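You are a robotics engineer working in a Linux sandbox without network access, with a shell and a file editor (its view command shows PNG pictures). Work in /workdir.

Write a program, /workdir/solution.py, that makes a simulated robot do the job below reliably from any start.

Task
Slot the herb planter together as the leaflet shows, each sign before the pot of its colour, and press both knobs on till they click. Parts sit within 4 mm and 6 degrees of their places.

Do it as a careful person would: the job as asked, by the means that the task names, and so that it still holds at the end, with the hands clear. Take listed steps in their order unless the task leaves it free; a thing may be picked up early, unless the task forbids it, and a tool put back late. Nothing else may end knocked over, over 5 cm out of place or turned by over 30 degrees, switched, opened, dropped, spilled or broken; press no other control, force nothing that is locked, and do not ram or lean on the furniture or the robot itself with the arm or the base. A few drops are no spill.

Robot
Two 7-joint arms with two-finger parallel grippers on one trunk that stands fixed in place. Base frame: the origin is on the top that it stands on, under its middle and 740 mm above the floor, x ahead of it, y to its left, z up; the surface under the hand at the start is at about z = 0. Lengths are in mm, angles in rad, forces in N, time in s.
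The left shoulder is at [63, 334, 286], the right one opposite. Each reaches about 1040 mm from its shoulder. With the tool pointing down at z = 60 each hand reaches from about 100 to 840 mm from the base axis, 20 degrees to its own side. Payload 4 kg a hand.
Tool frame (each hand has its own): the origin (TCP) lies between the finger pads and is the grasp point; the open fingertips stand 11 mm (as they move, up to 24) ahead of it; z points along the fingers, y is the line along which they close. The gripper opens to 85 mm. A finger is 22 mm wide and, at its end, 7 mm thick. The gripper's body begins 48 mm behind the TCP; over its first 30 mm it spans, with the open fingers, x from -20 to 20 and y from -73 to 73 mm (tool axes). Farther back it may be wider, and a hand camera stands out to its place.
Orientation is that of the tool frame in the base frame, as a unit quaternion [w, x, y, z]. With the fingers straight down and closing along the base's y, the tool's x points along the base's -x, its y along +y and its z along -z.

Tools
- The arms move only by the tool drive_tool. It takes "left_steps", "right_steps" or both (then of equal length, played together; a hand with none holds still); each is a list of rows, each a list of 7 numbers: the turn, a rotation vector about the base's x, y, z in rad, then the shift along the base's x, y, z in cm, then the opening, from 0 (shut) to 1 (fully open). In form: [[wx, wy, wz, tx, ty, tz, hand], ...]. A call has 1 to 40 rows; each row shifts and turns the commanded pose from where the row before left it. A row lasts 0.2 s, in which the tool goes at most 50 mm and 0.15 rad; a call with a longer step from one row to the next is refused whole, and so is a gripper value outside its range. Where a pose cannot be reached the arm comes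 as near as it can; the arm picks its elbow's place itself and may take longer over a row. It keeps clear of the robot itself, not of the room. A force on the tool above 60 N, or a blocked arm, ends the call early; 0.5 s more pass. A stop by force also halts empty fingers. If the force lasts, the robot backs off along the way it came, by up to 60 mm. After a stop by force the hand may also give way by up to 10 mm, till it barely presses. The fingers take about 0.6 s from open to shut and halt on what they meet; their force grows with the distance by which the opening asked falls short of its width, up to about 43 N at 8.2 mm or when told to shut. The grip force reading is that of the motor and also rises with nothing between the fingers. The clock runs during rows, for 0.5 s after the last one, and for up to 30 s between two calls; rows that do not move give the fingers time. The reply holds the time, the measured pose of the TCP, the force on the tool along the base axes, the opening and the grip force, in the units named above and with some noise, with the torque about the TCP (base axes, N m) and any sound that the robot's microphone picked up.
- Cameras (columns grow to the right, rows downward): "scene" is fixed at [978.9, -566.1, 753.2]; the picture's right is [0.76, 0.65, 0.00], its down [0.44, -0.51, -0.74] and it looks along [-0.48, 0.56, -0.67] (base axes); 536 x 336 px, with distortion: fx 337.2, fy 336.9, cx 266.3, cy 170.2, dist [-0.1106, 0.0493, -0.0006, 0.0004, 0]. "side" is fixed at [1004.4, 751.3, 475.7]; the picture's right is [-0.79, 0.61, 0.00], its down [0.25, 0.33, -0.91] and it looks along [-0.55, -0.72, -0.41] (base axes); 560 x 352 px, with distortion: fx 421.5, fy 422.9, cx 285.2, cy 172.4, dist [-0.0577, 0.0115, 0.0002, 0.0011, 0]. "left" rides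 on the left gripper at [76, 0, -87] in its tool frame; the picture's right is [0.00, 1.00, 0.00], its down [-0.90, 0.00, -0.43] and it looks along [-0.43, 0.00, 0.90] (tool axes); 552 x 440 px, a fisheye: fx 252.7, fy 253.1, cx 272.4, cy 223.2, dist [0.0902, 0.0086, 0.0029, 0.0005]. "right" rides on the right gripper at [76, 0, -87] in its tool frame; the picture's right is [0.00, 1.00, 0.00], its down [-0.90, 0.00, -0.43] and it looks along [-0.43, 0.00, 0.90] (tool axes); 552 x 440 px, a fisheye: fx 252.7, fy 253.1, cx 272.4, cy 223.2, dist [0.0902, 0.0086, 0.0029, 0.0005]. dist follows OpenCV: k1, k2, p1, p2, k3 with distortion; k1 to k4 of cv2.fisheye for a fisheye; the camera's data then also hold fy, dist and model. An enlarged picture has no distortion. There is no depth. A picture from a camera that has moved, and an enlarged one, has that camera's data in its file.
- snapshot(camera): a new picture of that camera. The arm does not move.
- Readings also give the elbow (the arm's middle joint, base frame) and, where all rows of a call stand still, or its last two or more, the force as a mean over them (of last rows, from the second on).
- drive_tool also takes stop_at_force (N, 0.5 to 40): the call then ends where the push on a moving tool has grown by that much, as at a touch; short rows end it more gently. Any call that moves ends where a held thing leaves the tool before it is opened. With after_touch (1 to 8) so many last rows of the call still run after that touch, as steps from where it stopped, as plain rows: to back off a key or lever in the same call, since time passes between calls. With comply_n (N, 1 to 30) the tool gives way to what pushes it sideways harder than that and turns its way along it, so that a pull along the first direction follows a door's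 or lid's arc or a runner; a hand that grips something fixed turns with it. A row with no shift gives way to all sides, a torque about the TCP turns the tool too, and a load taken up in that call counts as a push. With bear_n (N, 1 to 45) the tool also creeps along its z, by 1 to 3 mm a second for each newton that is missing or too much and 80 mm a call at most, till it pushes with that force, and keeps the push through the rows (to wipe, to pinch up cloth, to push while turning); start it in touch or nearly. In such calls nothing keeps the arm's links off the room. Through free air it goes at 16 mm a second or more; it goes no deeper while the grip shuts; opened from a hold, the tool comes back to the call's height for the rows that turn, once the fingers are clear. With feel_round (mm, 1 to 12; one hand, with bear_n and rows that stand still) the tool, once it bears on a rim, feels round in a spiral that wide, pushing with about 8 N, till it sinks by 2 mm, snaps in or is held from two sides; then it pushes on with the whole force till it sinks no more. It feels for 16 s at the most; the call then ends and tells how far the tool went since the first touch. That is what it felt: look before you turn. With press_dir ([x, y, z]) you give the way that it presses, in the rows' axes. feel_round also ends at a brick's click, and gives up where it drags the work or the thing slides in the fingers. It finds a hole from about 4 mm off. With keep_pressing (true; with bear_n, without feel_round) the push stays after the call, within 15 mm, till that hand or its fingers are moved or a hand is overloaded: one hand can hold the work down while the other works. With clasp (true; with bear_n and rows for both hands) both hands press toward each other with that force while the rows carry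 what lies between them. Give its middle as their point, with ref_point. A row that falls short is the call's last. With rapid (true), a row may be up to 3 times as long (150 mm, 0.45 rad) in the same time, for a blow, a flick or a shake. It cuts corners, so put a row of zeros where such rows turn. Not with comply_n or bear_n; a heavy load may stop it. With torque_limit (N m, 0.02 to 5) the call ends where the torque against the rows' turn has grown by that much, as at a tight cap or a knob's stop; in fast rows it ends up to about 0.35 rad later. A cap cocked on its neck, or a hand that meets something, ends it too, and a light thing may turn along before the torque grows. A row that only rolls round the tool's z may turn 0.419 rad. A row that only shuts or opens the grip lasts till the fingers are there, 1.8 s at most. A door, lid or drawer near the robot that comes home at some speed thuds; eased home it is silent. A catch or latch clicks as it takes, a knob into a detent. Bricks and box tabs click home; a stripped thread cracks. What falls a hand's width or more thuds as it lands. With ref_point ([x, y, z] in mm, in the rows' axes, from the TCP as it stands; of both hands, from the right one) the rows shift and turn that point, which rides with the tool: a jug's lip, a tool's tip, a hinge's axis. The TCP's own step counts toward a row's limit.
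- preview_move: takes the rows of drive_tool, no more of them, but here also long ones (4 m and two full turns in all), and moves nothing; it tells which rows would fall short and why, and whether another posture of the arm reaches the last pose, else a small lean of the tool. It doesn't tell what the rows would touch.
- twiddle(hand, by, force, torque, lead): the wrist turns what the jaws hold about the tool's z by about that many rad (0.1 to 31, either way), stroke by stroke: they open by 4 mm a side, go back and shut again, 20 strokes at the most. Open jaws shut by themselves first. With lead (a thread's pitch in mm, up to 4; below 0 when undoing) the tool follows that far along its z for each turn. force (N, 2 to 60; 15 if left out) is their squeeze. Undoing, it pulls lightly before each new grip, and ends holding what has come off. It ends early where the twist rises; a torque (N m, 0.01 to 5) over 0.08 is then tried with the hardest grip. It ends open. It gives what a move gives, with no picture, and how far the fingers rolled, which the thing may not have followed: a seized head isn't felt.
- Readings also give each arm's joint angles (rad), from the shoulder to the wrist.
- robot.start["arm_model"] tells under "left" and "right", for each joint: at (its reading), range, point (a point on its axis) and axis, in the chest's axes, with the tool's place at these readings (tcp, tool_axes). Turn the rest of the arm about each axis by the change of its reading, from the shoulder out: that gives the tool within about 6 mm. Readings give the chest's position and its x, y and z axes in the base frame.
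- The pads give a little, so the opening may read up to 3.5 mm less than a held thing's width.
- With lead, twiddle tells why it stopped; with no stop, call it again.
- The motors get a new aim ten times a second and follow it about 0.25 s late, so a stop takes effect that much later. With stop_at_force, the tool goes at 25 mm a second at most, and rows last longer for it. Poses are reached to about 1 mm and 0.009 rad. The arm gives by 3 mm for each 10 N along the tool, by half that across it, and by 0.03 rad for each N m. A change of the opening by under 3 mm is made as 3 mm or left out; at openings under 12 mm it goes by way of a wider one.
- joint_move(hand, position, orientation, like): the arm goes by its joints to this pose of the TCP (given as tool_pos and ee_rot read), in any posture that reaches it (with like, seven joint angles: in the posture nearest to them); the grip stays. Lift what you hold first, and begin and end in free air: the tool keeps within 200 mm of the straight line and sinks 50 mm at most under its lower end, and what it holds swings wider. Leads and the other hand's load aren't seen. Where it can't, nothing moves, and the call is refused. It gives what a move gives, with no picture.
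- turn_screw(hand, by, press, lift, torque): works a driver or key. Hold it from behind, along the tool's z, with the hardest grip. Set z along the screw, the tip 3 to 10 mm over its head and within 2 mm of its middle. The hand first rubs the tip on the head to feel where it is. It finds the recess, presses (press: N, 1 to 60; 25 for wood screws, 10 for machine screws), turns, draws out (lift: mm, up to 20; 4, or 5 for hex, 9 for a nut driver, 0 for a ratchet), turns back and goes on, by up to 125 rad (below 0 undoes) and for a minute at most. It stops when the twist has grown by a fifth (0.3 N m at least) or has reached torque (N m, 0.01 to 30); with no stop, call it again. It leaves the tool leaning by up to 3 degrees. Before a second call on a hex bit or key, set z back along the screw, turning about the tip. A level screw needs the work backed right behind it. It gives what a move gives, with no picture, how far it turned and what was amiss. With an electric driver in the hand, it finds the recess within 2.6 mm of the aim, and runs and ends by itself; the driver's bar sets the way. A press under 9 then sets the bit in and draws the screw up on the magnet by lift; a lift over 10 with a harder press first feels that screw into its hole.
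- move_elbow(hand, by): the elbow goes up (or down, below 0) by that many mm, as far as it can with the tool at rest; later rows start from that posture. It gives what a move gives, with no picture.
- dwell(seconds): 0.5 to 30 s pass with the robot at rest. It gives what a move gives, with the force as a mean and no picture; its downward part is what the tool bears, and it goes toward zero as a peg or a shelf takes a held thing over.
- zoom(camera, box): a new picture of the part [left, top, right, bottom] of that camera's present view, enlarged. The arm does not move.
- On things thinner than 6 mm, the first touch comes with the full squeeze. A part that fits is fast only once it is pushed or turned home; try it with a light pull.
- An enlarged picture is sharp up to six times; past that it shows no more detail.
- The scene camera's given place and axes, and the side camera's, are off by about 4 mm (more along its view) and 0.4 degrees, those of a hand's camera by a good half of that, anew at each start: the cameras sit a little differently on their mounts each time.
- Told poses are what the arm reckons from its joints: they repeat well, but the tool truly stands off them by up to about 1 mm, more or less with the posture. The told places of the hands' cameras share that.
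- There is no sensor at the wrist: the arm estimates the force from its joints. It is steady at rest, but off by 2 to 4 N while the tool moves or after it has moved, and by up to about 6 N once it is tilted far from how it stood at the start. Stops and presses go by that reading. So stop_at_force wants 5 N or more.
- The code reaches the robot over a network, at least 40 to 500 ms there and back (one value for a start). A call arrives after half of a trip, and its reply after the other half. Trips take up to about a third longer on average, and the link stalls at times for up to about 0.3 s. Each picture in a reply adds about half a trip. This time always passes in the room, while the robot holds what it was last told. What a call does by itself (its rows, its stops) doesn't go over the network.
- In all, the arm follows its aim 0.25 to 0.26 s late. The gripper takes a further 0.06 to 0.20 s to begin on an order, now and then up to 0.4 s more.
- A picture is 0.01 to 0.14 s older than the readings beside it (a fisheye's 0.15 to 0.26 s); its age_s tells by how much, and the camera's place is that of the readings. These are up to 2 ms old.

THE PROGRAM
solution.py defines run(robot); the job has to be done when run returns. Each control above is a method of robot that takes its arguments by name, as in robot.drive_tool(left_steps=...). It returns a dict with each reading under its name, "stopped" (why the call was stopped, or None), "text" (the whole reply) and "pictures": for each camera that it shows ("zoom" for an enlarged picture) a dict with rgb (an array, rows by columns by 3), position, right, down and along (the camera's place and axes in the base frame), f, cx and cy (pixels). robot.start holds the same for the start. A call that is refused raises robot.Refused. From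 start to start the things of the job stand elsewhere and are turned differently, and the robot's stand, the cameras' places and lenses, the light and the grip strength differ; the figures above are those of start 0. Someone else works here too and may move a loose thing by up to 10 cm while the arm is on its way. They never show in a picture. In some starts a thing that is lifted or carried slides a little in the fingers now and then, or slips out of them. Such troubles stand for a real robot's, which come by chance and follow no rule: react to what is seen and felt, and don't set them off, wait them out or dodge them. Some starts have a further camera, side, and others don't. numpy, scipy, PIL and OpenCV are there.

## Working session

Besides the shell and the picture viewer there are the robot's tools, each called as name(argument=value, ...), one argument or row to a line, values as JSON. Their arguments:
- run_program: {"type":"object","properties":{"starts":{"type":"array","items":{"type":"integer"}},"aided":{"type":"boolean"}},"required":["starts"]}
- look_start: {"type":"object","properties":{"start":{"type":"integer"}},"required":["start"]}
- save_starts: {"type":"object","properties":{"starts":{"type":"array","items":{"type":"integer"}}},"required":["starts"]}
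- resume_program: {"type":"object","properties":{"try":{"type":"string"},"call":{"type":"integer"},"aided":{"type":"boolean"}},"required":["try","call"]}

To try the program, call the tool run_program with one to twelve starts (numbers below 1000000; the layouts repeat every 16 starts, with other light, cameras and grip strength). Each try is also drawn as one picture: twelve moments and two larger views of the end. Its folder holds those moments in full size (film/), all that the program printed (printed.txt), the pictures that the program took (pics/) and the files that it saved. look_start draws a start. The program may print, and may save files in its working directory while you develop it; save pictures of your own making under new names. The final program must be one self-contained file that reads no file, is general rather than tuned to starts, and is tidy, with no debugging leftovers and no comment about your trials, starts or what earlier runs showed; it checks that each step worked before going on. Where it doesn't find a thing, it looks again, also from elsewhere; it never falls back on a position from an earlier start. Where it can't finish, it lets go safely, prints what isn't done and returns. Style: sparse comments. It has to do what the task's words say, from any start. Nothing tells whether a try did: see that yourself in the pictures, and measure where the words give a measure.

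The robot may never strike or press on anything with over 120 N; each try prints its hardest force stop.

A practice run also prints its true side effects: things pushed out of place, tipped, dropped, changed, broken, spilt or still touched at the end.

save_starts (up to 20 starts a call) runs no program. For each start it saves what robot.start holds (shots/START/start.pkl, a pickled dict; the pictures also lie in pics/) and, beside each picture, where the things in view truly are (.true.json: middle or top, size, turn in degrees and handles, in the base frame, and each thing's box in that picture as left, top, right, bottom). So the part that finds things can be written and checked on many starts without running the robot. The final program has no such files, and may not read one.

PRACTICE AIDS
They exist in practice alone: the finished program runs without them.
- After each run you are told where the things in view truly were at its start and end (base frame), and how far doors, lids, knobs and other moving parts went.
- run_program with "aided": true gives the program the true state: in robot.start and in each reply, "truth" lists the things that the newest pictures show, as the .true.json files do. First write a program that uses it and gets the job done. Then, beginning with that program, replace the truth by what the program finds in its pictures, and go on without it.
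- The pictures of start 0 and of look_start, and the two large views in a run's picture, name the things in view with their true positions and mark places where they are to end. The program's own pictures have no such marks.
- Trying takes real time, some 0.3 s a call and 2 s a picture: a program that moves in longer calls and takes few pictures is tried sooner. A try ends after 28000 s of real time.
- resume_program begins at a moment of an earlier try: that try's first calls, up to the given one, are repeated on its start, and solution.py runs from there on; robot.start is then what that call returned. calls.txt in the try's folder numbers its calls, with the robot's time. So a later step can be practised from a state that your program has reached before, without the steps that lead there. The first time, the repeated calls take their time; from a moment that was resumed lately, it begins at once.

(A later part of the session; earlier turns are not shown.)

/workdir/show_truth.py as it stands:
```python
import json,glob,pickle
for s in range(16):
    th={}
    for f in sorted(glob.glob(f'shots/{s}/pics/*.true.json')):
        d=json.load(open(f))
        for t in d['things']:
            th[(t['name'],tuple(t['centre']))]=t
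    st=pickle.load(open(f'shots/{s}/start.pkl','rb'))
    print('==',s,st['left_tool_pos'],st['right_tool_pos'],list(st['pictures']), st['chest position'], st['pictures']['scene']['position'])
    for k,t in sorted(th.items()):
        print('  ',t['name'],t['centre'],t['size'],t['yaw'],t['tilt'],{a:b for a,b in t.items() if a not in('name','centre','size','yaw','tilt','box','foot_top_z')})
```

run_program(
  starts=[1],
  aided=true,
)

```text
start 1: the program crashed; ended at 0 s after 1 calls; force stops 0; side effects: none; picture: runs/002_start1/film.png
truly, at the start (base frame, mm): planter floor middle [495.0, 29.0, 9.0], turned 66.0 degrees; end panel middle [431.0, 381.0, 81.0], turned 93.0 degrees; side rail middle [445.0, -282.0, 24.0], turned 95.0 degrees; end panel middle [428.0, 429.0, 81.0], turned 93.0 degrees; side rail middle [407.0, -286.0, 24.0], turned 95.0 degrees; planter deck middle [579.0, -271.0, 23.0], turned 95.0 degrees; handle bar middle [488.0, -279.0, 25.0], turned 95.0 degrees; herb pot middle [415.0, 220.0, 37.0], turned 93.0 degrees; basil sign middle [581.0, 225.0, 33.0], turned 93.0 degrees; herb pot middle [411.0, 308.0, 37.0], turned 93.0 degrees; thyme sign middle [564.0, 296.0, 33.0], turned 93.0 degrees; herb pot middle [489.0, 268.0, 37.0], turned 93.0 degrees; sage sign middle [574.0, 368.0, 33.0], turned 93.0 degrees; locking knob middle [638.0, 394.0, 11.0], turned 116.0 degrees; locking knob middle [562.0, 427.0, 15.0], turned -142.0 degrees; pot board middle [500.0, 322.0, 14.0], turned 93.0 degrees
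truly, at the end (base frame, mm): planter floor middle [495.0, 29.0, 9.0], turned 66.0 degrees; end panel middle [431.0, 381.0, 81.0], turned 93.0 degrees; side rail middle [445.0, -282.0, 24.0], turned 95.0 degrees; end panel middle [428.0, 429.0, 81.0], turned 93.0 degrees; side rail middle [407.0, -286.0, 24.0], turned 95.0 degrees; planter deck middle [579.0, -271.0, 23.0], turned 95.0 degrees; handle bar middle [488.0, -279.0, 25.0], turned 95.0 degrees; herb pot middle [415.0, 220.0, 37.0], turned 93.0 degrees; basil sign middle [581.0, 225.0, 33.0], turned 93.0 degrees; herb pot middle [411.0, 308.0, 37.0], turned 93.0 degrees; thyme sign middle [564.0, 296.0, 33.0], turned 93.0 degrees; herb pot middle [489.0, 268.0, 37.0], turned 93.0 degrees; sage sign middle [574.0, 368.0, 33.0], turned 93.0 degrees; locking knob middle [638.0, 394.0, 11.0], turned 116.0 degrees; locking knob middle [562.0, 427.0, 15.0], turned -142.0 degrees; pot board middle [500.0, 322.0, 14.0], turned 93.0 degrees
82.0, 24.0], 'size': [250.0, 6.0, 36.0], 'yaw': 95.0, 'tilt': 0, 'foot_top_z': [6.0, 42.0]}, {'name': 'end panel', 'centre': [428.0, 429.0, 81.0], 'size': [6.0, 100.0, 150.0], 'yaw': 93.0, 'tilt': 0, 'foot_top_z': [6.0, 156.0]}, {'name': 'side rail', 'centre': [407.0, -286.0, 24.0], 'size': [250.0, 6.0, 36.0], 'yaw': 95.0, 'tilt': 0, 'foot_top_z': [6.0, 42.0]}, {'name': 'planter deck', 'centre': [579.0, -271.0, 23.0], 'size': [250.0, 104.0, 6.0], 'yaw': 95.0, 'tilt': 0, 'foot_top_z': [20.0, 26.0]}, {'name': 'handle bar', 'centre': [488.0, -279.0, 25.0], 'size': [250.0, 26.0, 9.0], 'yaw': 95.0, 'tilt': 0, 'foot_top_z': [20.0, 29.0]}, {'name': 'herb pot', 'centre': [415.0, 220.0, 37.0], 'size': [56.0, 56.0, 62.0], 'yaw': 93.0, 'tilt': 0, 'foot_top_z': [6.0, 68.0]}, {'name': 'basil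 sign', 'centre': [581.0, 225.0, 33.0], 'size': [52.0, 5.0, 54.0], 'yaw': 93.0, 'tilt': 0, 'foot_top_z': [6.0, 60.0]}, {'name': 'herb pot', 'centre': [411.0, 308.0, 37.0], 'size': [56.0, 56.0, 62.0], 'yaw': 93.0, 'tilt': 0, 'foot_top_z': [6.0, 68.0]}, {'name': 'thyme sign', 'centre': [564.0, 296.0, 33.0], 'size': [52.0, 5.0, 54.0], 'yaw': 93.0, 'tilt': 0, 'foot_top_z': [6.0, 60.0]}, {'name': 'herb pot', 'centre': [489.0, 268.0, 37.0], 'size': [56.0, 56.0, 62.0], 'yaw': 93.0, 'tilt': 0, 'foot_top_z': [6.0, 68.0]}, {'name': 'sage sign', 'centre': [574.0, 368.0, 33.0], 'size': [52.0, 5.0, 54.0], 'yaw': 93.0, 'tilt': 0, 'foot_top_z': [6.0, 60.0]}, {'name': 'locking knob', 'centre': [638.0, 394.0, 11.0], 'size': [22.0, 22.0, 17.0], 'yaw': 116.0, 'tilt': 17, 'foot_top_z': [-1.0, 24.0]}, {'name': 'locking knob', 'centre': [562.0, 427.0, 15.0], 'size': [22.0, 22.0, 17.0], 'yaw': -142.0, 'tilt': 0, 'foot_top_z': [6.0, 23.0]}, {'name': 'pot board', 'centre': [500.0, 322.0, 14.0], 'size': [270.0, 260.0, 28.0], 'yaw': 93.0, 'tilt': 0, 'foot_top_z': [0.0, 28.0]}]
Traceback (most recent call last):
  File "solution.py", line 21, in run
    r=robot.drive_tool(left_steps=[[0,0,0,0,0,4,1]]*3,right_steps=[[0,0,0,0,-4,2,1]]*4)
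Refused: give rows for one hand, or as many for the one as for the other
```

```bash
cd /workdir; sed -i 's/\[\[0,0,0,0,0,4,1\]\]\*3/[[0,0,0,0,0,3,1]]*4/; s/; print(st.get(.truth.))//' solution.py
```

```text
(no output)
```

run_program(
  starts=[1],
  aided=true,
)

```text
start 1: the program ran to its end; ended at 3 s after 9 calls; force stops 0; side effects: none; picture: runs/003_start1/film.png
truly, at the start (base frame, mm): planter floor middle [495.0, 29.0, 9.0], turned 66.0 degrees; end panel middle [431.0, 381.0, 81.0], turned 93.0 degrees; side rail middle [445.0, -282.0, 24.0], turned 95.0 degrees; end panel middle [428.0, 429.0, 81.0], turned 93.0 degrees; side rail middle [407.0, -286.0, 24.0], turned 95.0 degrees; planter deck middle [579.0, -271.0, 23.0], turned 95.0 degrees; handle bar middle [488.0, -279.0, 25.0], turned 95.0 degrees; herb pot middle [415.0, 220.0, 37.0], turned 93.0 degrees; basil sign middle [581.0, 225.0, 33.0], turned 93.0 degrees; herb pot middle [411.0, 308.0, 37.0], turned 93.0 degrees; thyme sign middle [564.0, 296.0, 33.0], turned 93.0 degrees; herb pot middle [489.0, 268.0, 37.0], turned 93.0 degrees; sage sign middle [574.0, 368.0, 33.0], turned 93.0 degrees; locking knob middle [638.0, 394.0, 11.0], turned 116.0 degrees; locking knob middle [562.0, 427.0, 15.0], turned -142.0 degrees; pot board middle [500.0, 322.0, 14.0], turned 93.0 degrees
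truly, at the end (base frame, mm): planter floor middle [495.0, 29.0, 9.0], turned 66.0 degrees; end panel middle [431.0, 381.0, 81.0], turned 93.0 degrees; side rail middle [445.0, -282.0, 24.0], turned 95.0 degrees; end panel middle [428.0, 429.0, 81.0], turned 93.0 degrees; side rail middle [407.0, -286.0, 24.0], turned 95.0 degrees; planter deck middle [579.0, -271.0, 23.0], turned 95.0 degrees; handle bar middle [488.0, -279.0, 25.0], turned 95.0 degrees; herb pot middle [415.0, 220.0, 37.0], turned 93.0 degrees; basil sign middle [581.0, 225.0, 33.0], turned 93.0 degrees; herb pot middle [411.0, 308.0, 37.0], turned 93.0 degrees; thyme sign middle [564.0, 296.0, 33.0], turned 93.0 degrees; herb pot middle [489.0, 268.0, 37.0], turned 93.0 degrees; sage sign middle [574.0, 368.0, 33.0], turned 93.0 degrees; locking knob middle [638.0, 394.0, 11.0], turned 116.0 degrees; locking knob middle [562.0, 427.0, 15.0], turned -142.0 degrees; rail board middle [520.0, -276.0, 10.0], turned 95.0 degrees
: array([-0.5438,  0.6861, -0.4833]), 'f': 1142.4, 'cx': 491.5, 'cy': 308.1, 'age_s': 0.097, 'rgb': (350, 560, 3)}
scene [200, 0, 133] 0.3493046760559082 2.69 times; it has an f, cx and cy of its own {'position': array([1082. ,  569. ,  650.4]), 'right': array([-0.6702,  0.7422,  0.    ]), 'down': array([ 0.4513,  0.4076, -0.7938]), 'along': array([-0.5892, -0.532 , -0.6081]), 'f': 953.6, 'cx': 125.0, 'cy': 353.8, 'age_s': 0.097, 'rgb': (332, 536, 3)}
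side [430, 400, 80] 0.3057398796081543 3.48 times; it has an f, cx and cy of its own {'position': array([ 991.4, -677.1,  553.6]), 'right': array([0.7837, 0.6211, 0.    ]), 'down': array([ 0.3002, -0.3787, -0.8755]), 'along': array([-0.5438,  0.6861, -0.4833]), 'f': 1490.3, 'cx': 12.3, 'cy': 368.8, 'age_s': 0.114, 'rgb': (350, 560, 3)}
side [570, 300, 30] 0.2808663845062256 3.48 times; it has an f, cx and cy of its own {'position': array([ 991.4, -677.1,  553.6]), 'right': array([0.7837, 0.6211, 0.    ]), 'down': array([ 0.3002, -0.3787, -0.8755]), 'along': array([-0.5438,  0.6861, -0.4833]), 'f': 1490.3, 'cx': -78.6, 'cy': 225.4, 'age_s': 0.117, 'rgb': (350, 560, 3)}
side [490, -280, 20] 0.28867435455322266 5.76 times; it has an f, cx and cy of its own {'position': array([ 991.4, -677.1,  553.6]), 'right': array([0.7837, 0.6211, 0.    ]), 'down': array([ 0.3002, -0.3787, -0.8755]), 'along': array([-0.5438,  0.6861, -0.4833]), 'f': 2467.9, 'cx': 731.1, 'cy': -331.6, 'age_s': 0.097, 'rgb': (350, 560, 3)}
side [495, 29, 10] 0.2554783821105957 5.00 times; it has an f, cx and cy of its own {'position': array([ 991.4, -677.1,  553.6]), 'right': array([0.7837, 0.6211, 0.    ]), 'down': array([ 0.3002, -0.3787, -0.8755]), 'along': array([-0.5438,  0.6861, -0.4833]), 'f': 2142.6, 'cx': 178.1, 'cy': 51.9, 'age_s': 0.11, 'rgb': (350, 560, 3)}
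scene [430, 400, 80] 0.27495622634887695 4.59 times; it has an f, cx and cy of its own {'position': array([1082. ,  569. ,  650.4]), 'right': array([-0.6702,  0.7422,  0.    ]), 'down': array([ 0.4513,  0.4076, -0.7938]), 'along': array([-0.5892, -0.532 , -0.6081]), 'f': 1627.3, 'cx': -351.9, 'cy': -12.9, 'age_s': 0.11, 'rgb': (332, 536, 3)}
scene [490, -280, 20] 0.32679295539855957 4.07 times; it has an f, cx and cy of its own {'position': array([1082. ,  569. ,  650.4]), 'right': array([-0.6702,  0.7422,  0.    ]), 'down': array([ 0.4513,  0.4076, -0.7938]), 'along': array([-0.5892, -0.532 , -0.6081]), 'f': 1445.7, 'cx': 558.6, 'cy': 307.5, 'age_s': 0.123, 'rgb': (332, 536, 3)}
```

```bash
cd /workdir; ls -R runs/003_start1; head -c 2500 runs/003_start1/printed.txt; cat runs/003_start1/calls.txt; cat > mont.py <<'E'
import sys,cv2,numpy as np
def mont(files,out,cols=3,w=None):
    ims=[cv2.imread(f) if isinstance(f,str) else f for f in files]
    if w: ims=[cv2.resize(i,(w,int(i.shape[0]*w/i.shape[1])),interpolation=cv2.INTER_CUBIC if w>i.shape[1] else cv2.INTER_AREA) for i in ims]
    H=max(i.shape[0] for i in ims);W=max(i.shape[1] for i in ims)
    rows=(len(ims)+cols-1)//cols
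    M=np.zeros((rows*H,cols*W,3),np.uint8)
    for k,i in enumerate(ims):
        M[k//cols*H:k//cols*H+i.shape[0],k%cols*W:k%cols*W+i.shape[1]]=i
        if isinstance(files[k],str): cv2.putText(M,files[k].split('/')[-1][:-4],(k%cols*W+3,k//cols*H+13),0,0.45,(0,255,255),1)
    cv2.imwrite(out,M)
if __name__=='__main__':
    mont(sys.argv[4:],sys.argv[1],int(sys.argv[2]),int(sys.argv[3]))
E
python3 mont.py /tmp/a.png 2 900 $(ls runs/003_start1/pics/*zoom*.png)
```

```text
runs/003_start1:
calls.txt
film
film.png
pics
printed.txt
solution.py

runs/003_start1/film:
00_0s.png
01_0s.png
02_0s.png
03_0s.png
04_0s.png
05_0s.png
06_3s.png
07_3s.png
08_3s.png
09_3s.png
10_3s.png
11_3s.png

runs/003_start1/pics:
000_left.json
000_left.png
000_right.json
000_right.png
000_scene.json
000_scene.png
000_side.json
000_side.png
002_zoom.json
002_zoom.png
003_zoom.json
003_zoom.png
004_zoom.json
004_zoom.png
005_zoom.json
005_zoom.png
006_zoom.json
006_zoom.png
007_zoom.json
007_zoom.png
008_zoom.json
008_zoom.png
009_zoom.json
009_zoom.png
dict_keys(['stopped', 'text', 't', 'left_tool_pos', 'left_ee_rot', 'left_wrist_force', 'left_wrist_torque', 'left_opening', 'left_grip_force', 'left_joint angles', 'left_elbow', 'right_tool_pos', 'right_ee_rot', 'right_wrist_force', 'right_wrist_torque', 'right_opening', 'right_grip_force', 'right_joint angles', 'right_elbow', 'chest position', 'chest axes', 'truth', 'pictures', 'arm_model'])
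t: 2.1
left_tool_pos: [490.9, 389.7, 405.2]
left_ee_rot: [0.001, 0.001, 1.0, 0.0]
left_wrist_force: [-0.9, -1.9, -0.8]
left_wrist_torque: [0.24, -0.07, -0.04]
left_opening: 85.2
left_grip_force: 0.1
left_joint angles: [0.59, 0.456, 1.258, 1.223, -0.44, 1.749, -2.588]
left_elbow: [224.0, 231.9, 661.0]
right_tool_pos: [452.1, -244.6, 397.7]
right_ee_rot: [0.001, 0.0, 1.0, 0.001]
right_wrist_force: [1.0, 0.5, 0.2]
right_wrist_torque: [-0.07, 0.16, 0.03]
right_opening: 85.2
right_grip_force: 0.1
right_joint angles: [-0.009, 0.223, -0.291, 1.325, 0.063, 1.602, 2.868]
right_elbow: [151.1, -336.0, 697.1]
left joints allow a turn about the tool's z of: [6.109, -0.698]
right joints allow a turn about the tool's z of: [6.109, -0.175]
chest position: [-0.1, -0.1, 285.7]
chest axes: [[1.0, 0.0, 0.0], [0.0, 1.0, 0.0], [0.0, 0.0, 1.0]] dict_keys(['stopped', 'text', 't', 'left_tool_pos', 'left_ee_rot', 'left_wrist_force', 'left_wrist_torque', 'left_opening', 'left_grip_force', 'left_joint angles', 'left_elbow', 'right_tool_pos', 'right_ee_rot', 'right_wrist_force', 'right_wrist_torque', 'right_opening', 'right_grip_force', 'right_joint angles', 'right_elbow', "left joints allow a turn about the tool's z of", "right joints allow a turn about the tool's z of", 'chest position', 'chest axes', 'truth', 'pictures']) dict_keys([])
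side [200, 0, 133] 0.42962193489074707 2.67 times; it has an f, cx and cy of its own {'position': array([ 991.4, -677.1,  553.6]), 'right': array([0.7837, 0.6211, 0.    ]), 'down': array([ 0.3002, -0.3787, -0.8755]), 'along': array([-0.5438,  0.6861, -0.4833]), 'f': 1142.4, 'cx': 491.5, 'cy': 308.1, 'age_s': 0.097, 'rgb': (350, 560, 3)}
scene [200, 0, 133] 0.3493046760559082 2.69 times; it has an f, cx and cy of its own {'position': array([1082. ,  569. ,  650.4]), 'right': array([-0.6702,  0.7422,  0.    ]), 'down': array([ 0.4513,  0.4076, -0.7938]), 'along': array([-0.5892, -0.532 , -0.6081]), 'f': 953.6, 'cx': 125.0, 'cy': 353.8, 'age_s': 0.097, 'rgb': (332, 536, 3)}
side [430, 400, 80] 0.3057398796081543 3.48 times; it has an f, cx and cy of its own {'posit1 2.1 s drive_tool
2 2.1 s zoom
3 2.2 s zoom
4 2.3 s zoom
5 2.4 s zoom
6 2.5 s zoom
7 2.5 s zoom
8 2.6 s zoom
9 2.7 s zoom
```

View /tmp/a.png

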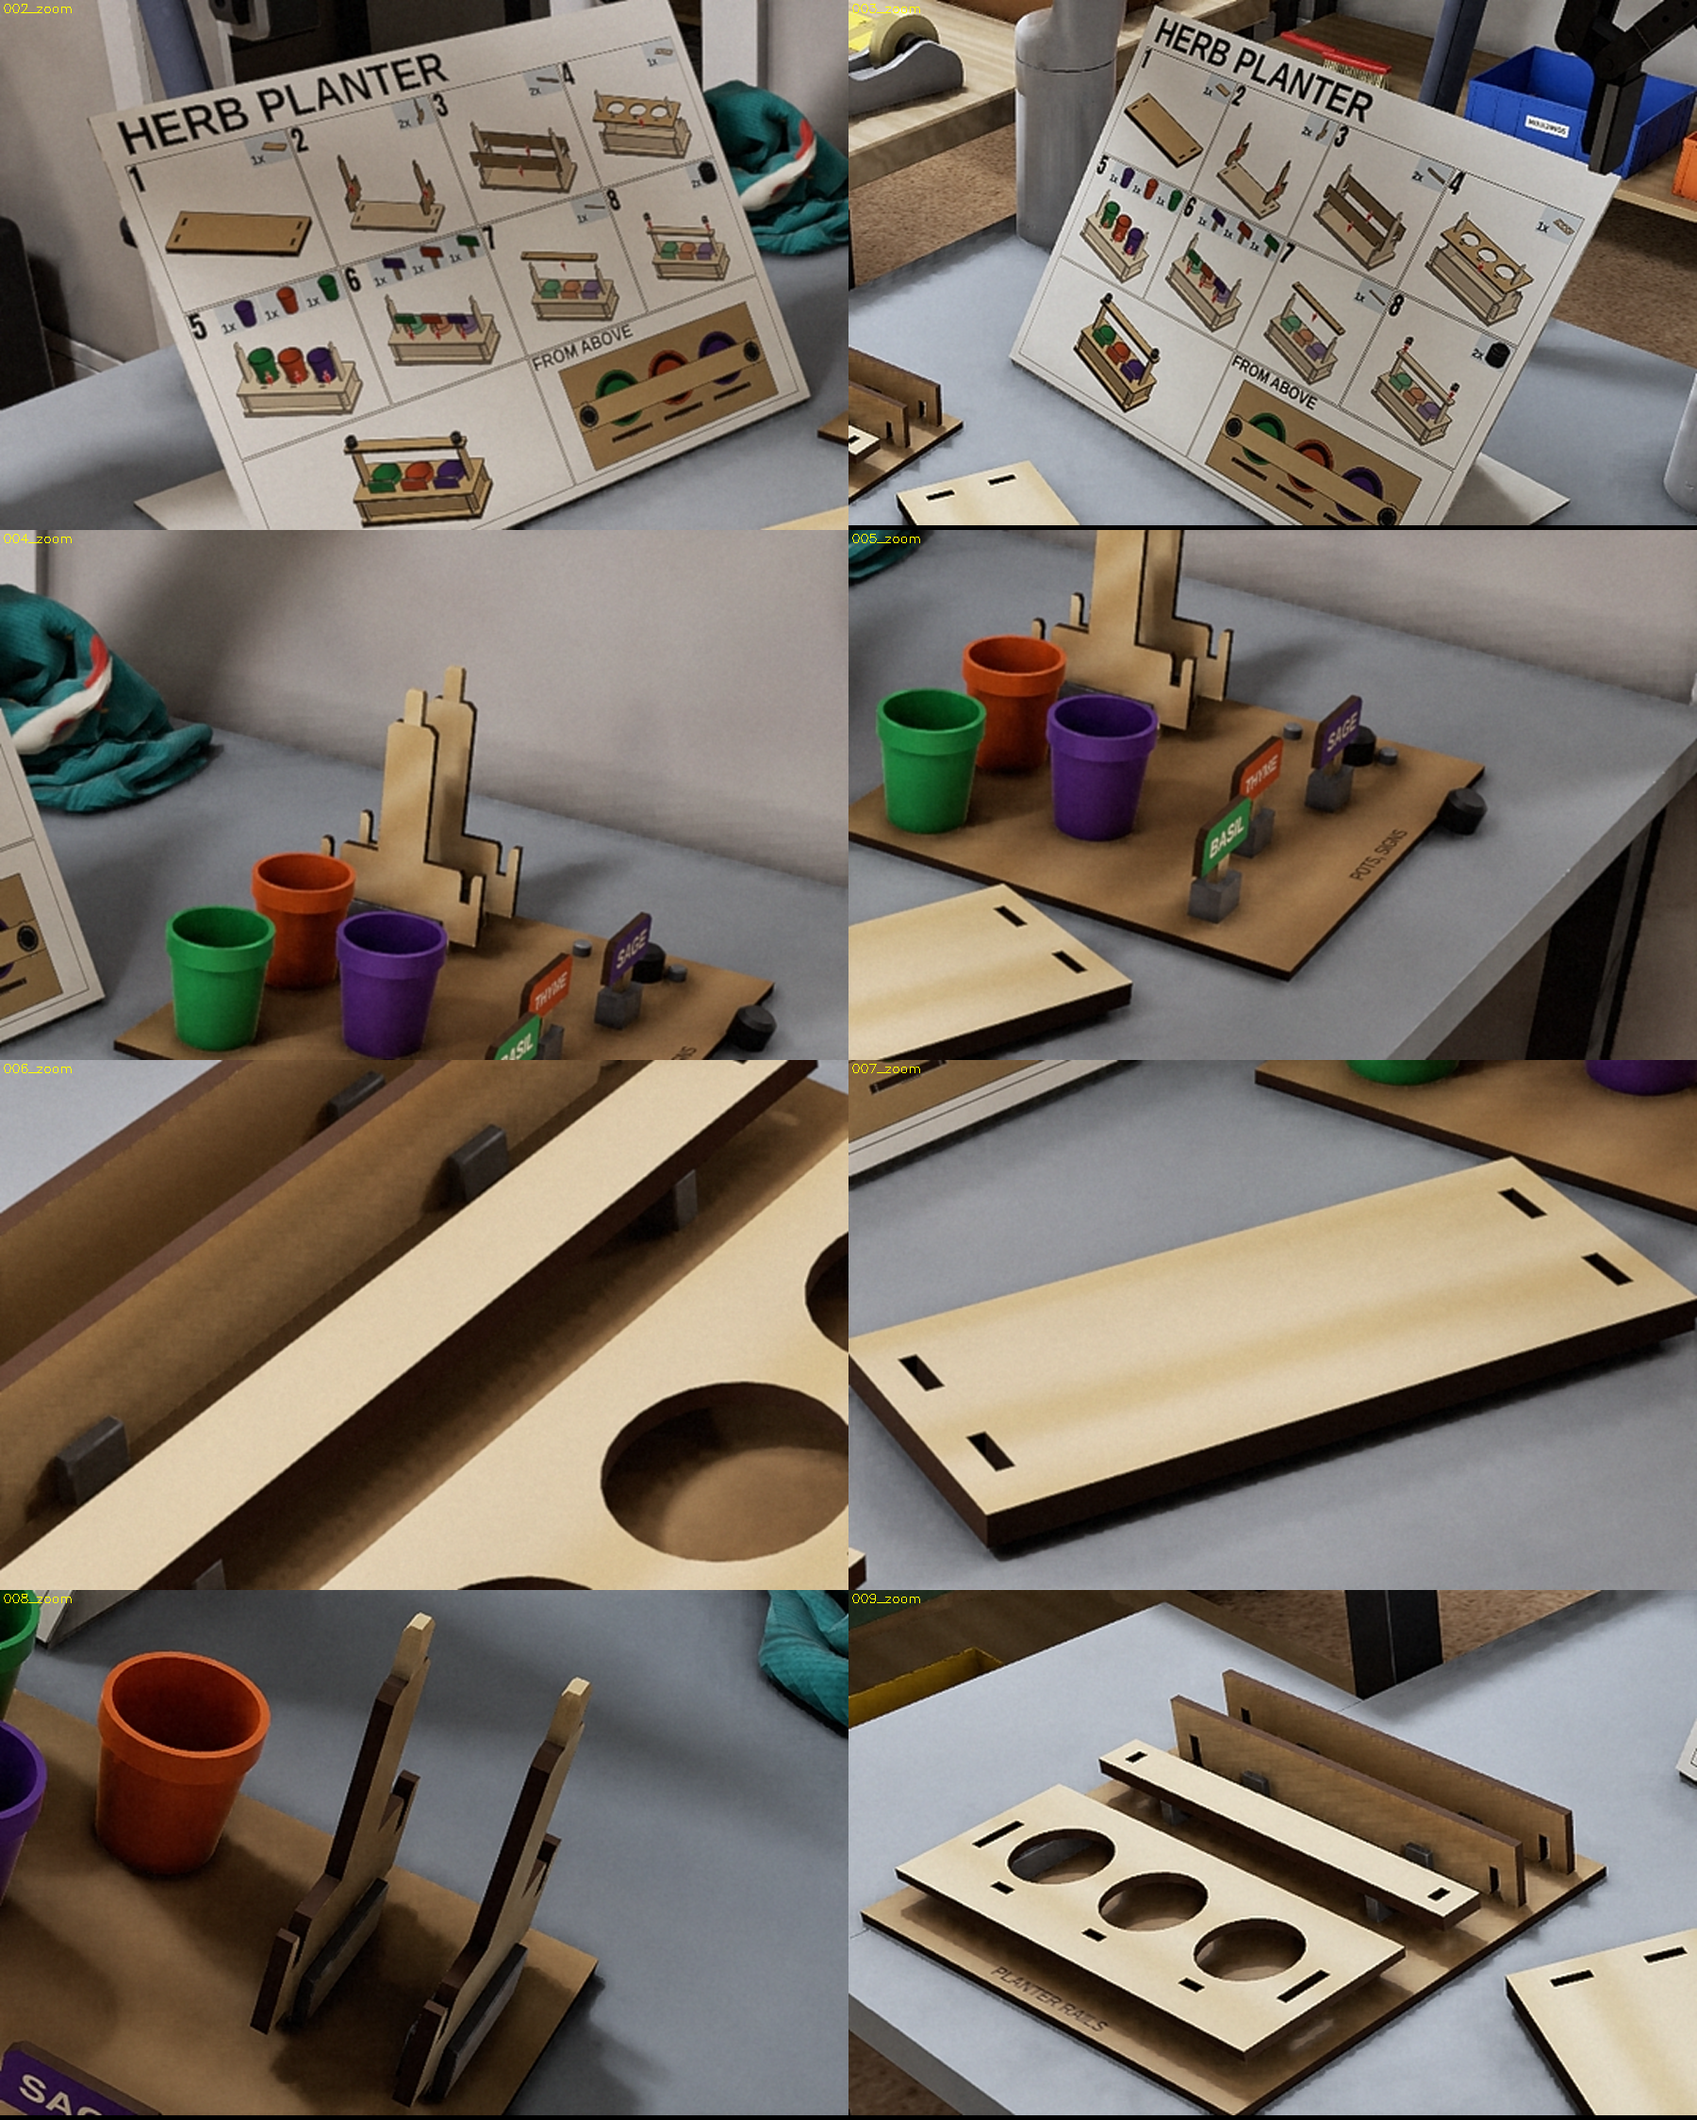

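View /workdir/runs/003_start1/film.png

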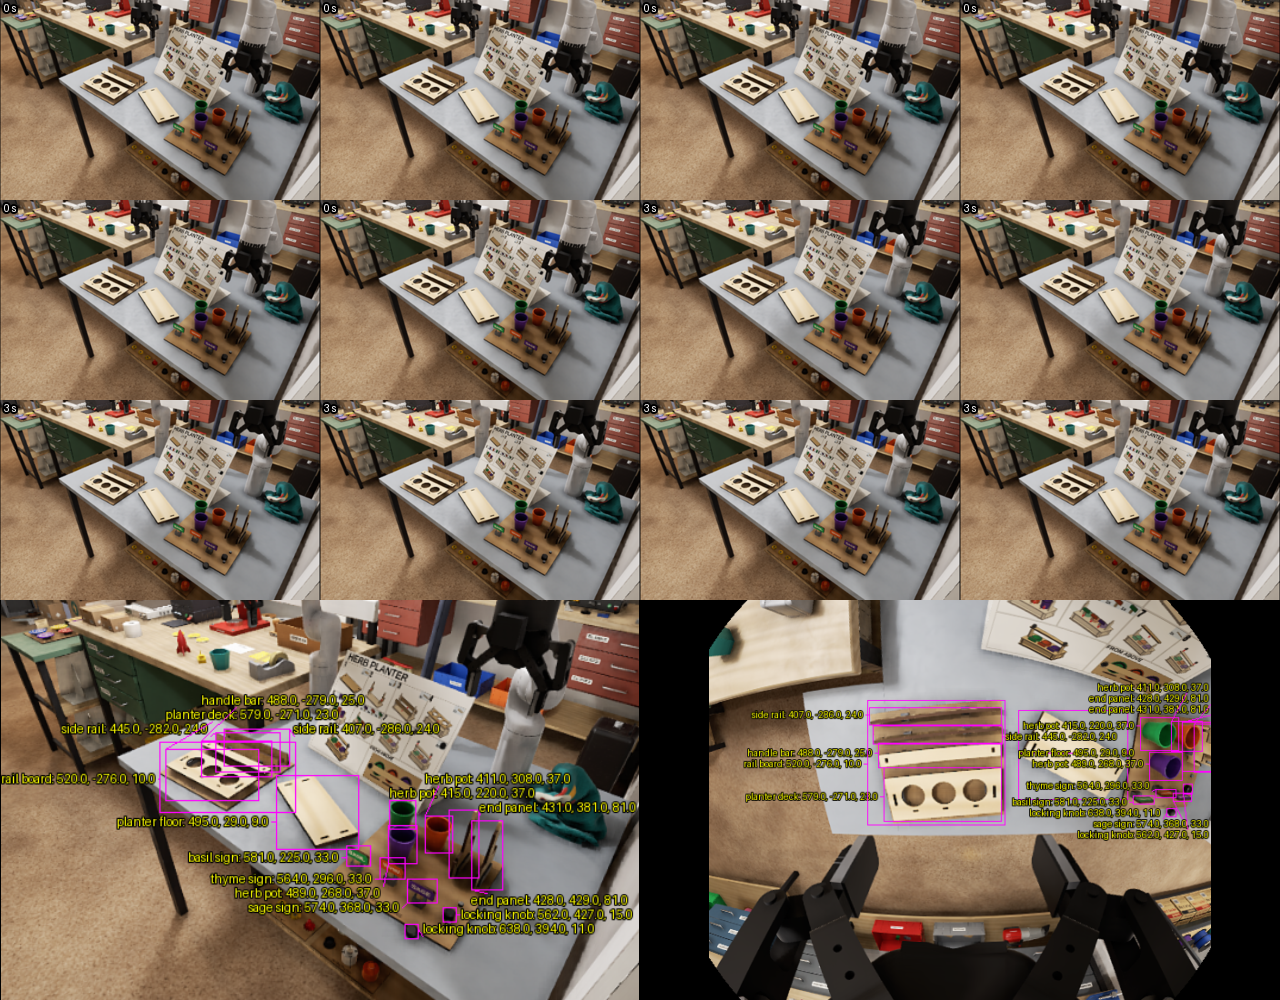

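```bash
mkdir -p /workdir/dev; cd /workdir
cat > dev/x0.py <<'E'
import numpy as np, cv2, pickle, time
from scipy.spatial.transform import Rotation as Rot
np.set_printoptions(precision=2,suppress=True,linewidth=160)
def pose(R=np.eye(3),p=(0,0,0)):
    T=np.eye(4);T[:3,:3]=R;T[:3,3]=p;return T
def rv(v): return Rot.from_rotvec(v).as_matrix()
def down(p,yaw,pitch=0):
    return pose(rv([0,0,np.radians(yaw)])@np.diag([1.,-1,-1])@rv([0,np.radians(pitch),0]),p)
def proj(p, P):
    P=np.atleast_2d(P)-p['position']
    X=np.stack([P@p['right'],P@p['down'],P@p['along']],1)
    x=X[:,:2]/X[:,2:]
    if p.get('model')=='fisheye':
        r=np.linalg.norm(x,axis=1); th=np.arctan(r); k=p['dist']
        x=x*((th*(1+k[0]*th**2+k[1]*th**4+k[2]*th**6+k[3]*th**8))/r)[:,None]
    elif p.get('model')=='radial':
        r2=(x**2).sum(1);k=p['dist']; x=x*(1+k[0]*r2+k[1]*r2*r2)[:,None]
    return x*[p['f'],p.get('fy',p['f'])]+[p['cx'],p['cy']]
class B:
    def __init__(s,robot):
        s.r=robot;s.last=robot.start;s.g={h:min(1,s.last[h+'_opening']/85) for h in('left','right')};s.log=[];s.n=0
    def call(s,name,**k):
        r=getattr(s.r,name)(**k);s.n+=1
        if 'left_tool_pos' in r: s.last=r
        s.log.append((s.n,name,k,{a:b for a,b in r.items() if a!='pictures'}))
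        if r.get('stopped'): print('STOP',s.n,r['stopped'])
        return r
    def T(s,h):
        q=s.last[h+'_ee_rot'];return pose(Rot.from_quat([*q[1:],q[0]]).as_matrix(),s.last[h+'_tool_pos'])
    def rel(s,h,d=(0,0,0),w=(0,0,0),n=None,g=None,still=0,**k):
        if g is not None:s.g[h]=g/85
        d=np.array(d,float);w=np.array(w,float)
        n=n or int(max(1,np.ceil(np.linalg.norm(d)/35),np.ceil(np.linalg.norm(w)/.13)))
        return s.call('drive_tool',**{h+'_steps':[[*map(float,w/n),*map(float,d/n/10),s.g[h]]]*n+[[0]*6+[s.g[h]]]*still},**k)
    def go(s,h,T,**k):
        C=s.T(h)
        r=s.rel(h,T[:3,3]-C[:3,3],Rot.from_matrix(T[:3,:3]@C[:3,:3].T).as_rotvec(),**k)
        C=s.T(h)
        print(s.n,h,'err',C[:3,3]-T[:3,3],1000*Rot.from_matrix(C[:3,:3]@T[:3,:3].T).as_rotvec(),'q',s.last[h+'_joint angles'],s.last[h+'_elbow'])
        return r
    def snap(s,c): return s.call('snapshot',camera=c)['pictures'][c]
    def zoom(s,c,pic,P,z):
        u,v=proj(pic,np.array(P,float))[0];H,W=pic['rgb'].shape[:2]
        w,h=W/z/2,H/z/2;u=np.clip(u,w,W-w);v=np.clip(v,h,H-h)
        return s.call('zoom',camera=c,box=[float(u-w),float(v-h),float(u+w),float(v+h)])['pictures']['zoom']
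    def save(s): pickle.dump(s.log,open('log.pkl','wb'))
E
cat dev/x0.py - > solution.py <<'E'
def run(robot):
    b=B(robot);t0=time.time()
    h='right'
    b.go(h,down([500,-100,250],90))
    b.go(h,down([500,0,150],0))
    p=b.snap(h)
    for z in (1,1.5,2,3,6):
        q=b.zoom(h,p,[495,29,18] if z<3 else [540,128,18],z);print(z,{k:(v if k!='rgb' else v.shape) for k,v in q.items()})
    for i in range(3):
        b.rel(h);p=b.snap(h);print('still',b.last[h+'_tool_pos'],p['position'],p['right']*1000,p['along']*1000,b.last[h+'_wrist_force'])
    for ax in range(3):
        for sg in (1,-1):
            o=[]
            for i in range(6):
                b.rel(h,np.eye(3)[ax]*.3*sg);o.append(b.last[h+'_tool_pos'])
            print(ax,sg,o)
    print(time.time()-t0,b.last['t'])
    b.save()
E
```

```text
(no output)
```

run_program(
  starts=[1],
  aided=true,
)

```text
start 1: the program ran to its end; ended at 36 s after 50 calls; force stops 0; side effects: none; picture: runs/004_start1/film.png
truly, at the start (base frame, mm): planter floor middle [495.0, 29.0, 9.0], turned 66.0 degrees; end panel middle [431.0, 381.0, 81.0], turned 93.0 degrees; side rail middle [445.0, -282.0, 24.0], turned 95.0 degrees; end panel middle [428.0, 429.0, 81.0], turned 93.0 degrees; side rail middle [407.0, -286.0, 24.0], turned 95.0 degrees; planter deck middle [579.0, -271.0, 23.0], turned 95.0 degrees; handle bar middle [488.0, -279.0, 25.0], turned 95.0 degrees; herb pot middle [415.0, 220.0, 37.0], turned 93.0 degrees; basil sign middle [581.0, 225.0, 33.0], turned 93.0 degrees; herb pot middle [411.0, 308.0, 37.0], turned 93.0 degrees; thyme sign middle [564.0, 296.0, 33.0], turned 93.0 degrees; herb pot middle [489.0, 268.0, 37.0], turned 93.0 degrees; sage sign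 middle [574.0, 368.0, 33.0], turned 93.0 degrees; locking knob middle [638.0, 394.0, 11.0], turned 116.0 degrees; locking knob middle [562.0, 427.0, 15.0], turned -142.0 degrees; pot board middle [500.0, 322.0, 14.0], turned 93.0 degrees
truly, at the end (base frame, mm): planter floor middle [495.0, 29.0, 9.0], turned 66.0 degrees; end panel middle [431.0, 381.0, 81.0], turned 93.0 degrees; side rail middle [445.0, -282.0, 24.0], turned 95.0 degrees; end panel middle [428.0, 429.0, 81.0], turned 93.0 degrees; side rail middle [407.0, -286.0, 24.0], turned 95.0 degrees; planter deck middle [579.0, -271.0, 23.0], turned 95.0 degrees; handle bar middle [488.0, -279.0, 25.0], turned 95.0 degrees; herb pot middle [415.0, 220.0, 37.0], turned 93.0 degrees; basil sign middle [581.0, 225.0, 33.0], turned 93.0 degrees; herb pot middle [411.0, 308.0, 37.0], turned 93.0 degrees; thyme sign middle [564.0, 296.0, 33.0], turned 93.0 degrees; herb pot middle [489.0, 268.0, 37.0], turned 93.0 degrees; sage sign middle [574.0, 368.0, 33.0], turned 93.0 degrees; locking knob middle [638.0, 394.0, 11.0], turned 116.0 degrees; locking knob middle [562.0, 427.0, 15.0], turned -142.0 degrees; planter leaflet middle [216.0, 26.0, 133.0], turned 82.0 degrees
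091] [241.0, -244.9, 656.1]
2 right err [-0.6  0.2 -0.1] [-6.  0. -4.] q [0.84, 0.717, 0.351, 1.361, -0.251, 1.11, -0.459] [249.8, -127.0, 602.1]
1 {'position': array([573.6,   1.4, 237.5]), 'right': array([-0.  , -1.  ,  0.01]), 'down': array([-0.9 ,  0.  ,  0.43]), 'along': array([-0.43, -0.  , -0.9 ]), 'f': 128.7, 'cx': 275.8, 'cy': 275.8, 'age_s': 0.236, 'rgb': (552, 552, 3)}
1.5 {'position': array([573.6,   1.3, 237.5]), 'right': array([-0.  , -1.  ,  0.01]), 'down': array([-0.9 ,  0.  ,  0.43]), 'along': array([-0.43, -0.  , -0.9 ]), 'f': 283.4, 'cx': 337.2, 'cy': 322.4, 'age_s': 0.239, 'rgb': (552, 552, 3)}
2 {'position': array([573.6,   1.3, 237.5]), 'right': array([-0.  , -1.  ,  0.01]), 'down': array([-0.9 ,  0.  ,  0.43]), 'along': array([-0.43, -0.  , -0.9 ]), 'f': 427.7, 'cx': 347.6, 'cy': 332.3, 'age_s': 0.252, 'rgb': (552, 552, 3)}
3 {'position': array([573.6,   1.2, 237.6]), 'right': array([-0.  , -1.  ,  0.01]), 'down': array([-0.9 ,  0.  ,  0.43]), 'along': array([-0.43, -0.  , -0.9 ]), 'f': 513.7, 'cx': 646.9, 'cy': 469.5, 'age_s': 0.232, 'rgb': (552, 552, 3)}
6 {'position': array([573.6,   1.2, 237.6]), 'right': array([-0.  , -1.  ,  0.01]), 'down': array([-0.9 ,  0.  ,  0.43]), 'along': array([-0.43, -0.  , -0.9 ]), 'f': 1102.4, 'cx': 970.2, 'cy': 626.1, 'age_s': 0.245, 'rgb': (552, 552, 3)}
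still [499.5, -0.1, 150.4] [573.6   1.2 237.8] [   -0.6 -1000.      5.1] [-430.    -4.3 -902.8] [0.9, 1.2, -0.2]
still [499.4, -0.1, 150.3] [573.6   1.2 237.7] [   -0.5 -1000.      5.3] [-430.2   -4.5 -902.7] [0.9, 1.2, -0.2]
still [499.4, -0.1, 150.3] [573.6   1.2 237.7] [   -0.5 -1000.      5.3] [-430.1   -4.5 -902.8] [0.9, 1.2, -0.2]
0 1 [[500.1, -1.0, 150.4], [500.0, -0.9, 150.3], [500.8, -0.1, 150.2], [500.7, -0.1, 150.3], [500.7, -0.1, 150.3], [500.7, -0.1, 150.3]]
0 -1 [[500.7, -0.1, 150.3], [500.7, -0.1, 150.3], [500.7, -0.1, 150.3], [500.7, -0.1, 150.3], [499.9, -0.9, 150.2], [500.0, -0.8, 150.3]]
1 1 [[499.4, 0.0, 150.3], [499.5, 0.0, 150.4], [500.3, 0.6, 150.3], [500.2, 0.5, 150.2], [499.6, 1.4, 150.1], [499.7, 1.3, 150.2]]
1 -1 [[499.7, 1.3, 150.1], [499.7, 1.3, 150.1], [500.1, 0.5, 150.2], [500.0, 0.6, 150.2], [499.2, -0.0, 150.2], [499.3, 0.1, 150.3]]
2 1 [[499.3, 0.1, 150.2], [499.4, 0.0, 151.3], [499.4, 0.0, 151.1], [499.4, 0.0, 151.1], [499.5, 0.1, 152.3], [499.4, 0.1, 152.2]]
2 -1 [[499.4, 0.1, 152.2], [499.4, 0.1, 152.2], [499.3, -0.1, 151.1], [499.4, 0.0, 151.3], [499.4, 0.0, 151.3], [499.5, -0.3, 149.8]]
24.34758234024048 36.3
```

```bash
cd /workdir; cat dev/x0.py - > solution.py <<'E'
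def run(robot):
    b=B(robot);t0=time.time()
    h='right'
    b.go(h,down([500,-100,250],90))
    b.go(h,down([500,0,150],0))
    out=[];cur=np.zeros(3);Rc=np.eye(3)
    rng=np.random.default_rng(0)
    def to(p,w,tag,**k):
        nonlocal cur,Rc
        p=np.array(p,float);R=rv(w)
        b.rel(h,p-cur,Rot.from_matrix(R@Rc.T).as_rotvec(),**k);cur=p;Rc=R
        q=b.call('zoom',camera=h,box=[200,200,300,300])['pictures']['zoom']
        out.append((tag,p,np.array(w,float),b.last[h+'_tool_pos'],b.last[h+'_joint angles'],q['position'],np.array([q['right'],q['down'],q['along']]),b.last[h+'_wrist_force']))
    for i in range(40): to(rng.uniform(-8,8,3),[0,0,0],'rand')
    for i in range(12):
        to(rng.uniform(-10,10,3),[0,0,0],'away');to([0,0,0],[0,0,0],'back')
    for i in range(12):
        to(rng.uniform(-10,10,3),rng.uniform(-.05,.05,3),'awayr');to([0,0,0],[0,0,0],'backr')
    for i in range(15): to([0,0,0],[0,0,.002*i],'yaw')
    for i in range(15): to([0,0,0],[0,0,.028-.002*i],'yaw')
    for i in range(15): to([0,0,0],[.002*i,0,0],'roll')
    for i in range(15): to([0,0,0],[.028-.002*i,0,0],'roll')
    for i in range(15): to([0,0,-2*i],[0,0,0],'down')
    pickle.dump(out,open('out.pkl','wb'))
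    b.save()
E
```

```text
(no output)
```

run_program(
  starts=[1],
  aided=true,
)

```text
start 1: the program ran to its end; ended at 142 s after 328 calls; force stops 0; side effects: none; picture: runs/005_start1/film.png
truly, at the start (base frame, mm): planter floor middle [495.0, 29.0, 9.0], turned 66.0 degrees; end panel middle [431.0, 381.0, 81.0], turned 93.0 degrees; side rail middle [445.0, -282.0, 24.0], turned 95.0 degrees; end panel middle [428.0, 429.0, 81.0], turned 93.0 degrees; side rail middle [407.0, -286.0, 24.0], turned 95.0 degrees; planter deck middle [579.0, -271.0, 23.0], turned 95.0 degrees; handle bar middle [488.0, -279.0, 25.0], turned 95.0 degrees; herb pot middle [415.0, 220.0, 37.0], turned 93.0 degrees; basil sign middle [581.0, 225.0, 33.0], turned 93.0 degrees; herb pot middle [411.0, 308.0, 37.0], turned 93.0 degrees; thyme sign middle [564.0, 296.0, 33.0], turned 93.0 degrees; herb pot middle [489.0, 268.0, 37.0], turned 93.0 degrees; sage sign middle [574.0, 368.0, 33.0], turned 93.0 degrees; locking knob middle [638.0, 394.0, 11.0], turned 116.0 degrees; locking knob middle [562.0, 427.0, 15.0], turned -142.0 degrees; pot board middle [500.0, 322.0, 14.0], turned 93.0 degrees
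truly, at the end (base frame, mm): planter floor middle [495.0, 29.0, 9.0], turned 66.0 degrees; end panel middle [431.0, 381.0, 81.0], turned 93.0 degrees; side rail middle [445.0, -282.0, 24.0], turned 95.0 degrees; end panel middle [428.0, 429.0, 81.0], turned 93.0 degrees; side rail middle [407.0, -286.0, 24.0], turned 95.0 degrees; planter deck middle [579.0, -271.0, 23.0], turned 95.0 degrees; handle bar middle [488.0, -279.0, 25.0], turned 95.0 degrees; herb pot middle [415.0, 220.0, 37.0], turned 93.0 degrees; basil sign middle [581.0, 225.0, 33.0], turned 93.0 degrees; herb pot middle [411.0, 308.0, 37.0], turned 93.0 degrees; thyme sign middle [564.0, 296.0, 33.0], turned 93.0 degrees; herb pot middle [489.0, 268.0, 37.0], turned 93.0 degrees; sage sign middle [574.0, 368.0, 33.0], turned 93.0 degrees; locking knob middle [638.0, 394.0, 11.0], turned 116.0 degrees; locking knob middle [562.0, 427.0, 15.0], turned -142.0 degrees; planter leaflet middle [216.0, 26.0, 133.0], turned 82.0 degrees
1 right err [-0.1 -0.3 -0.9] [ 1.41  4.24 -2.83] q [0.466, 0.49, -0.016, 1.398, 0.005, 1.255, 1.087] [239.0, -245.9, 657.1]
2 right err [ 0.  -0.7  0. ] [-2.  2.  2.] q [0.833, 0.716, 0.344, 1.363, -0.248, 1.108, -0.452] [250.8, -129.0, 602.1]
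```

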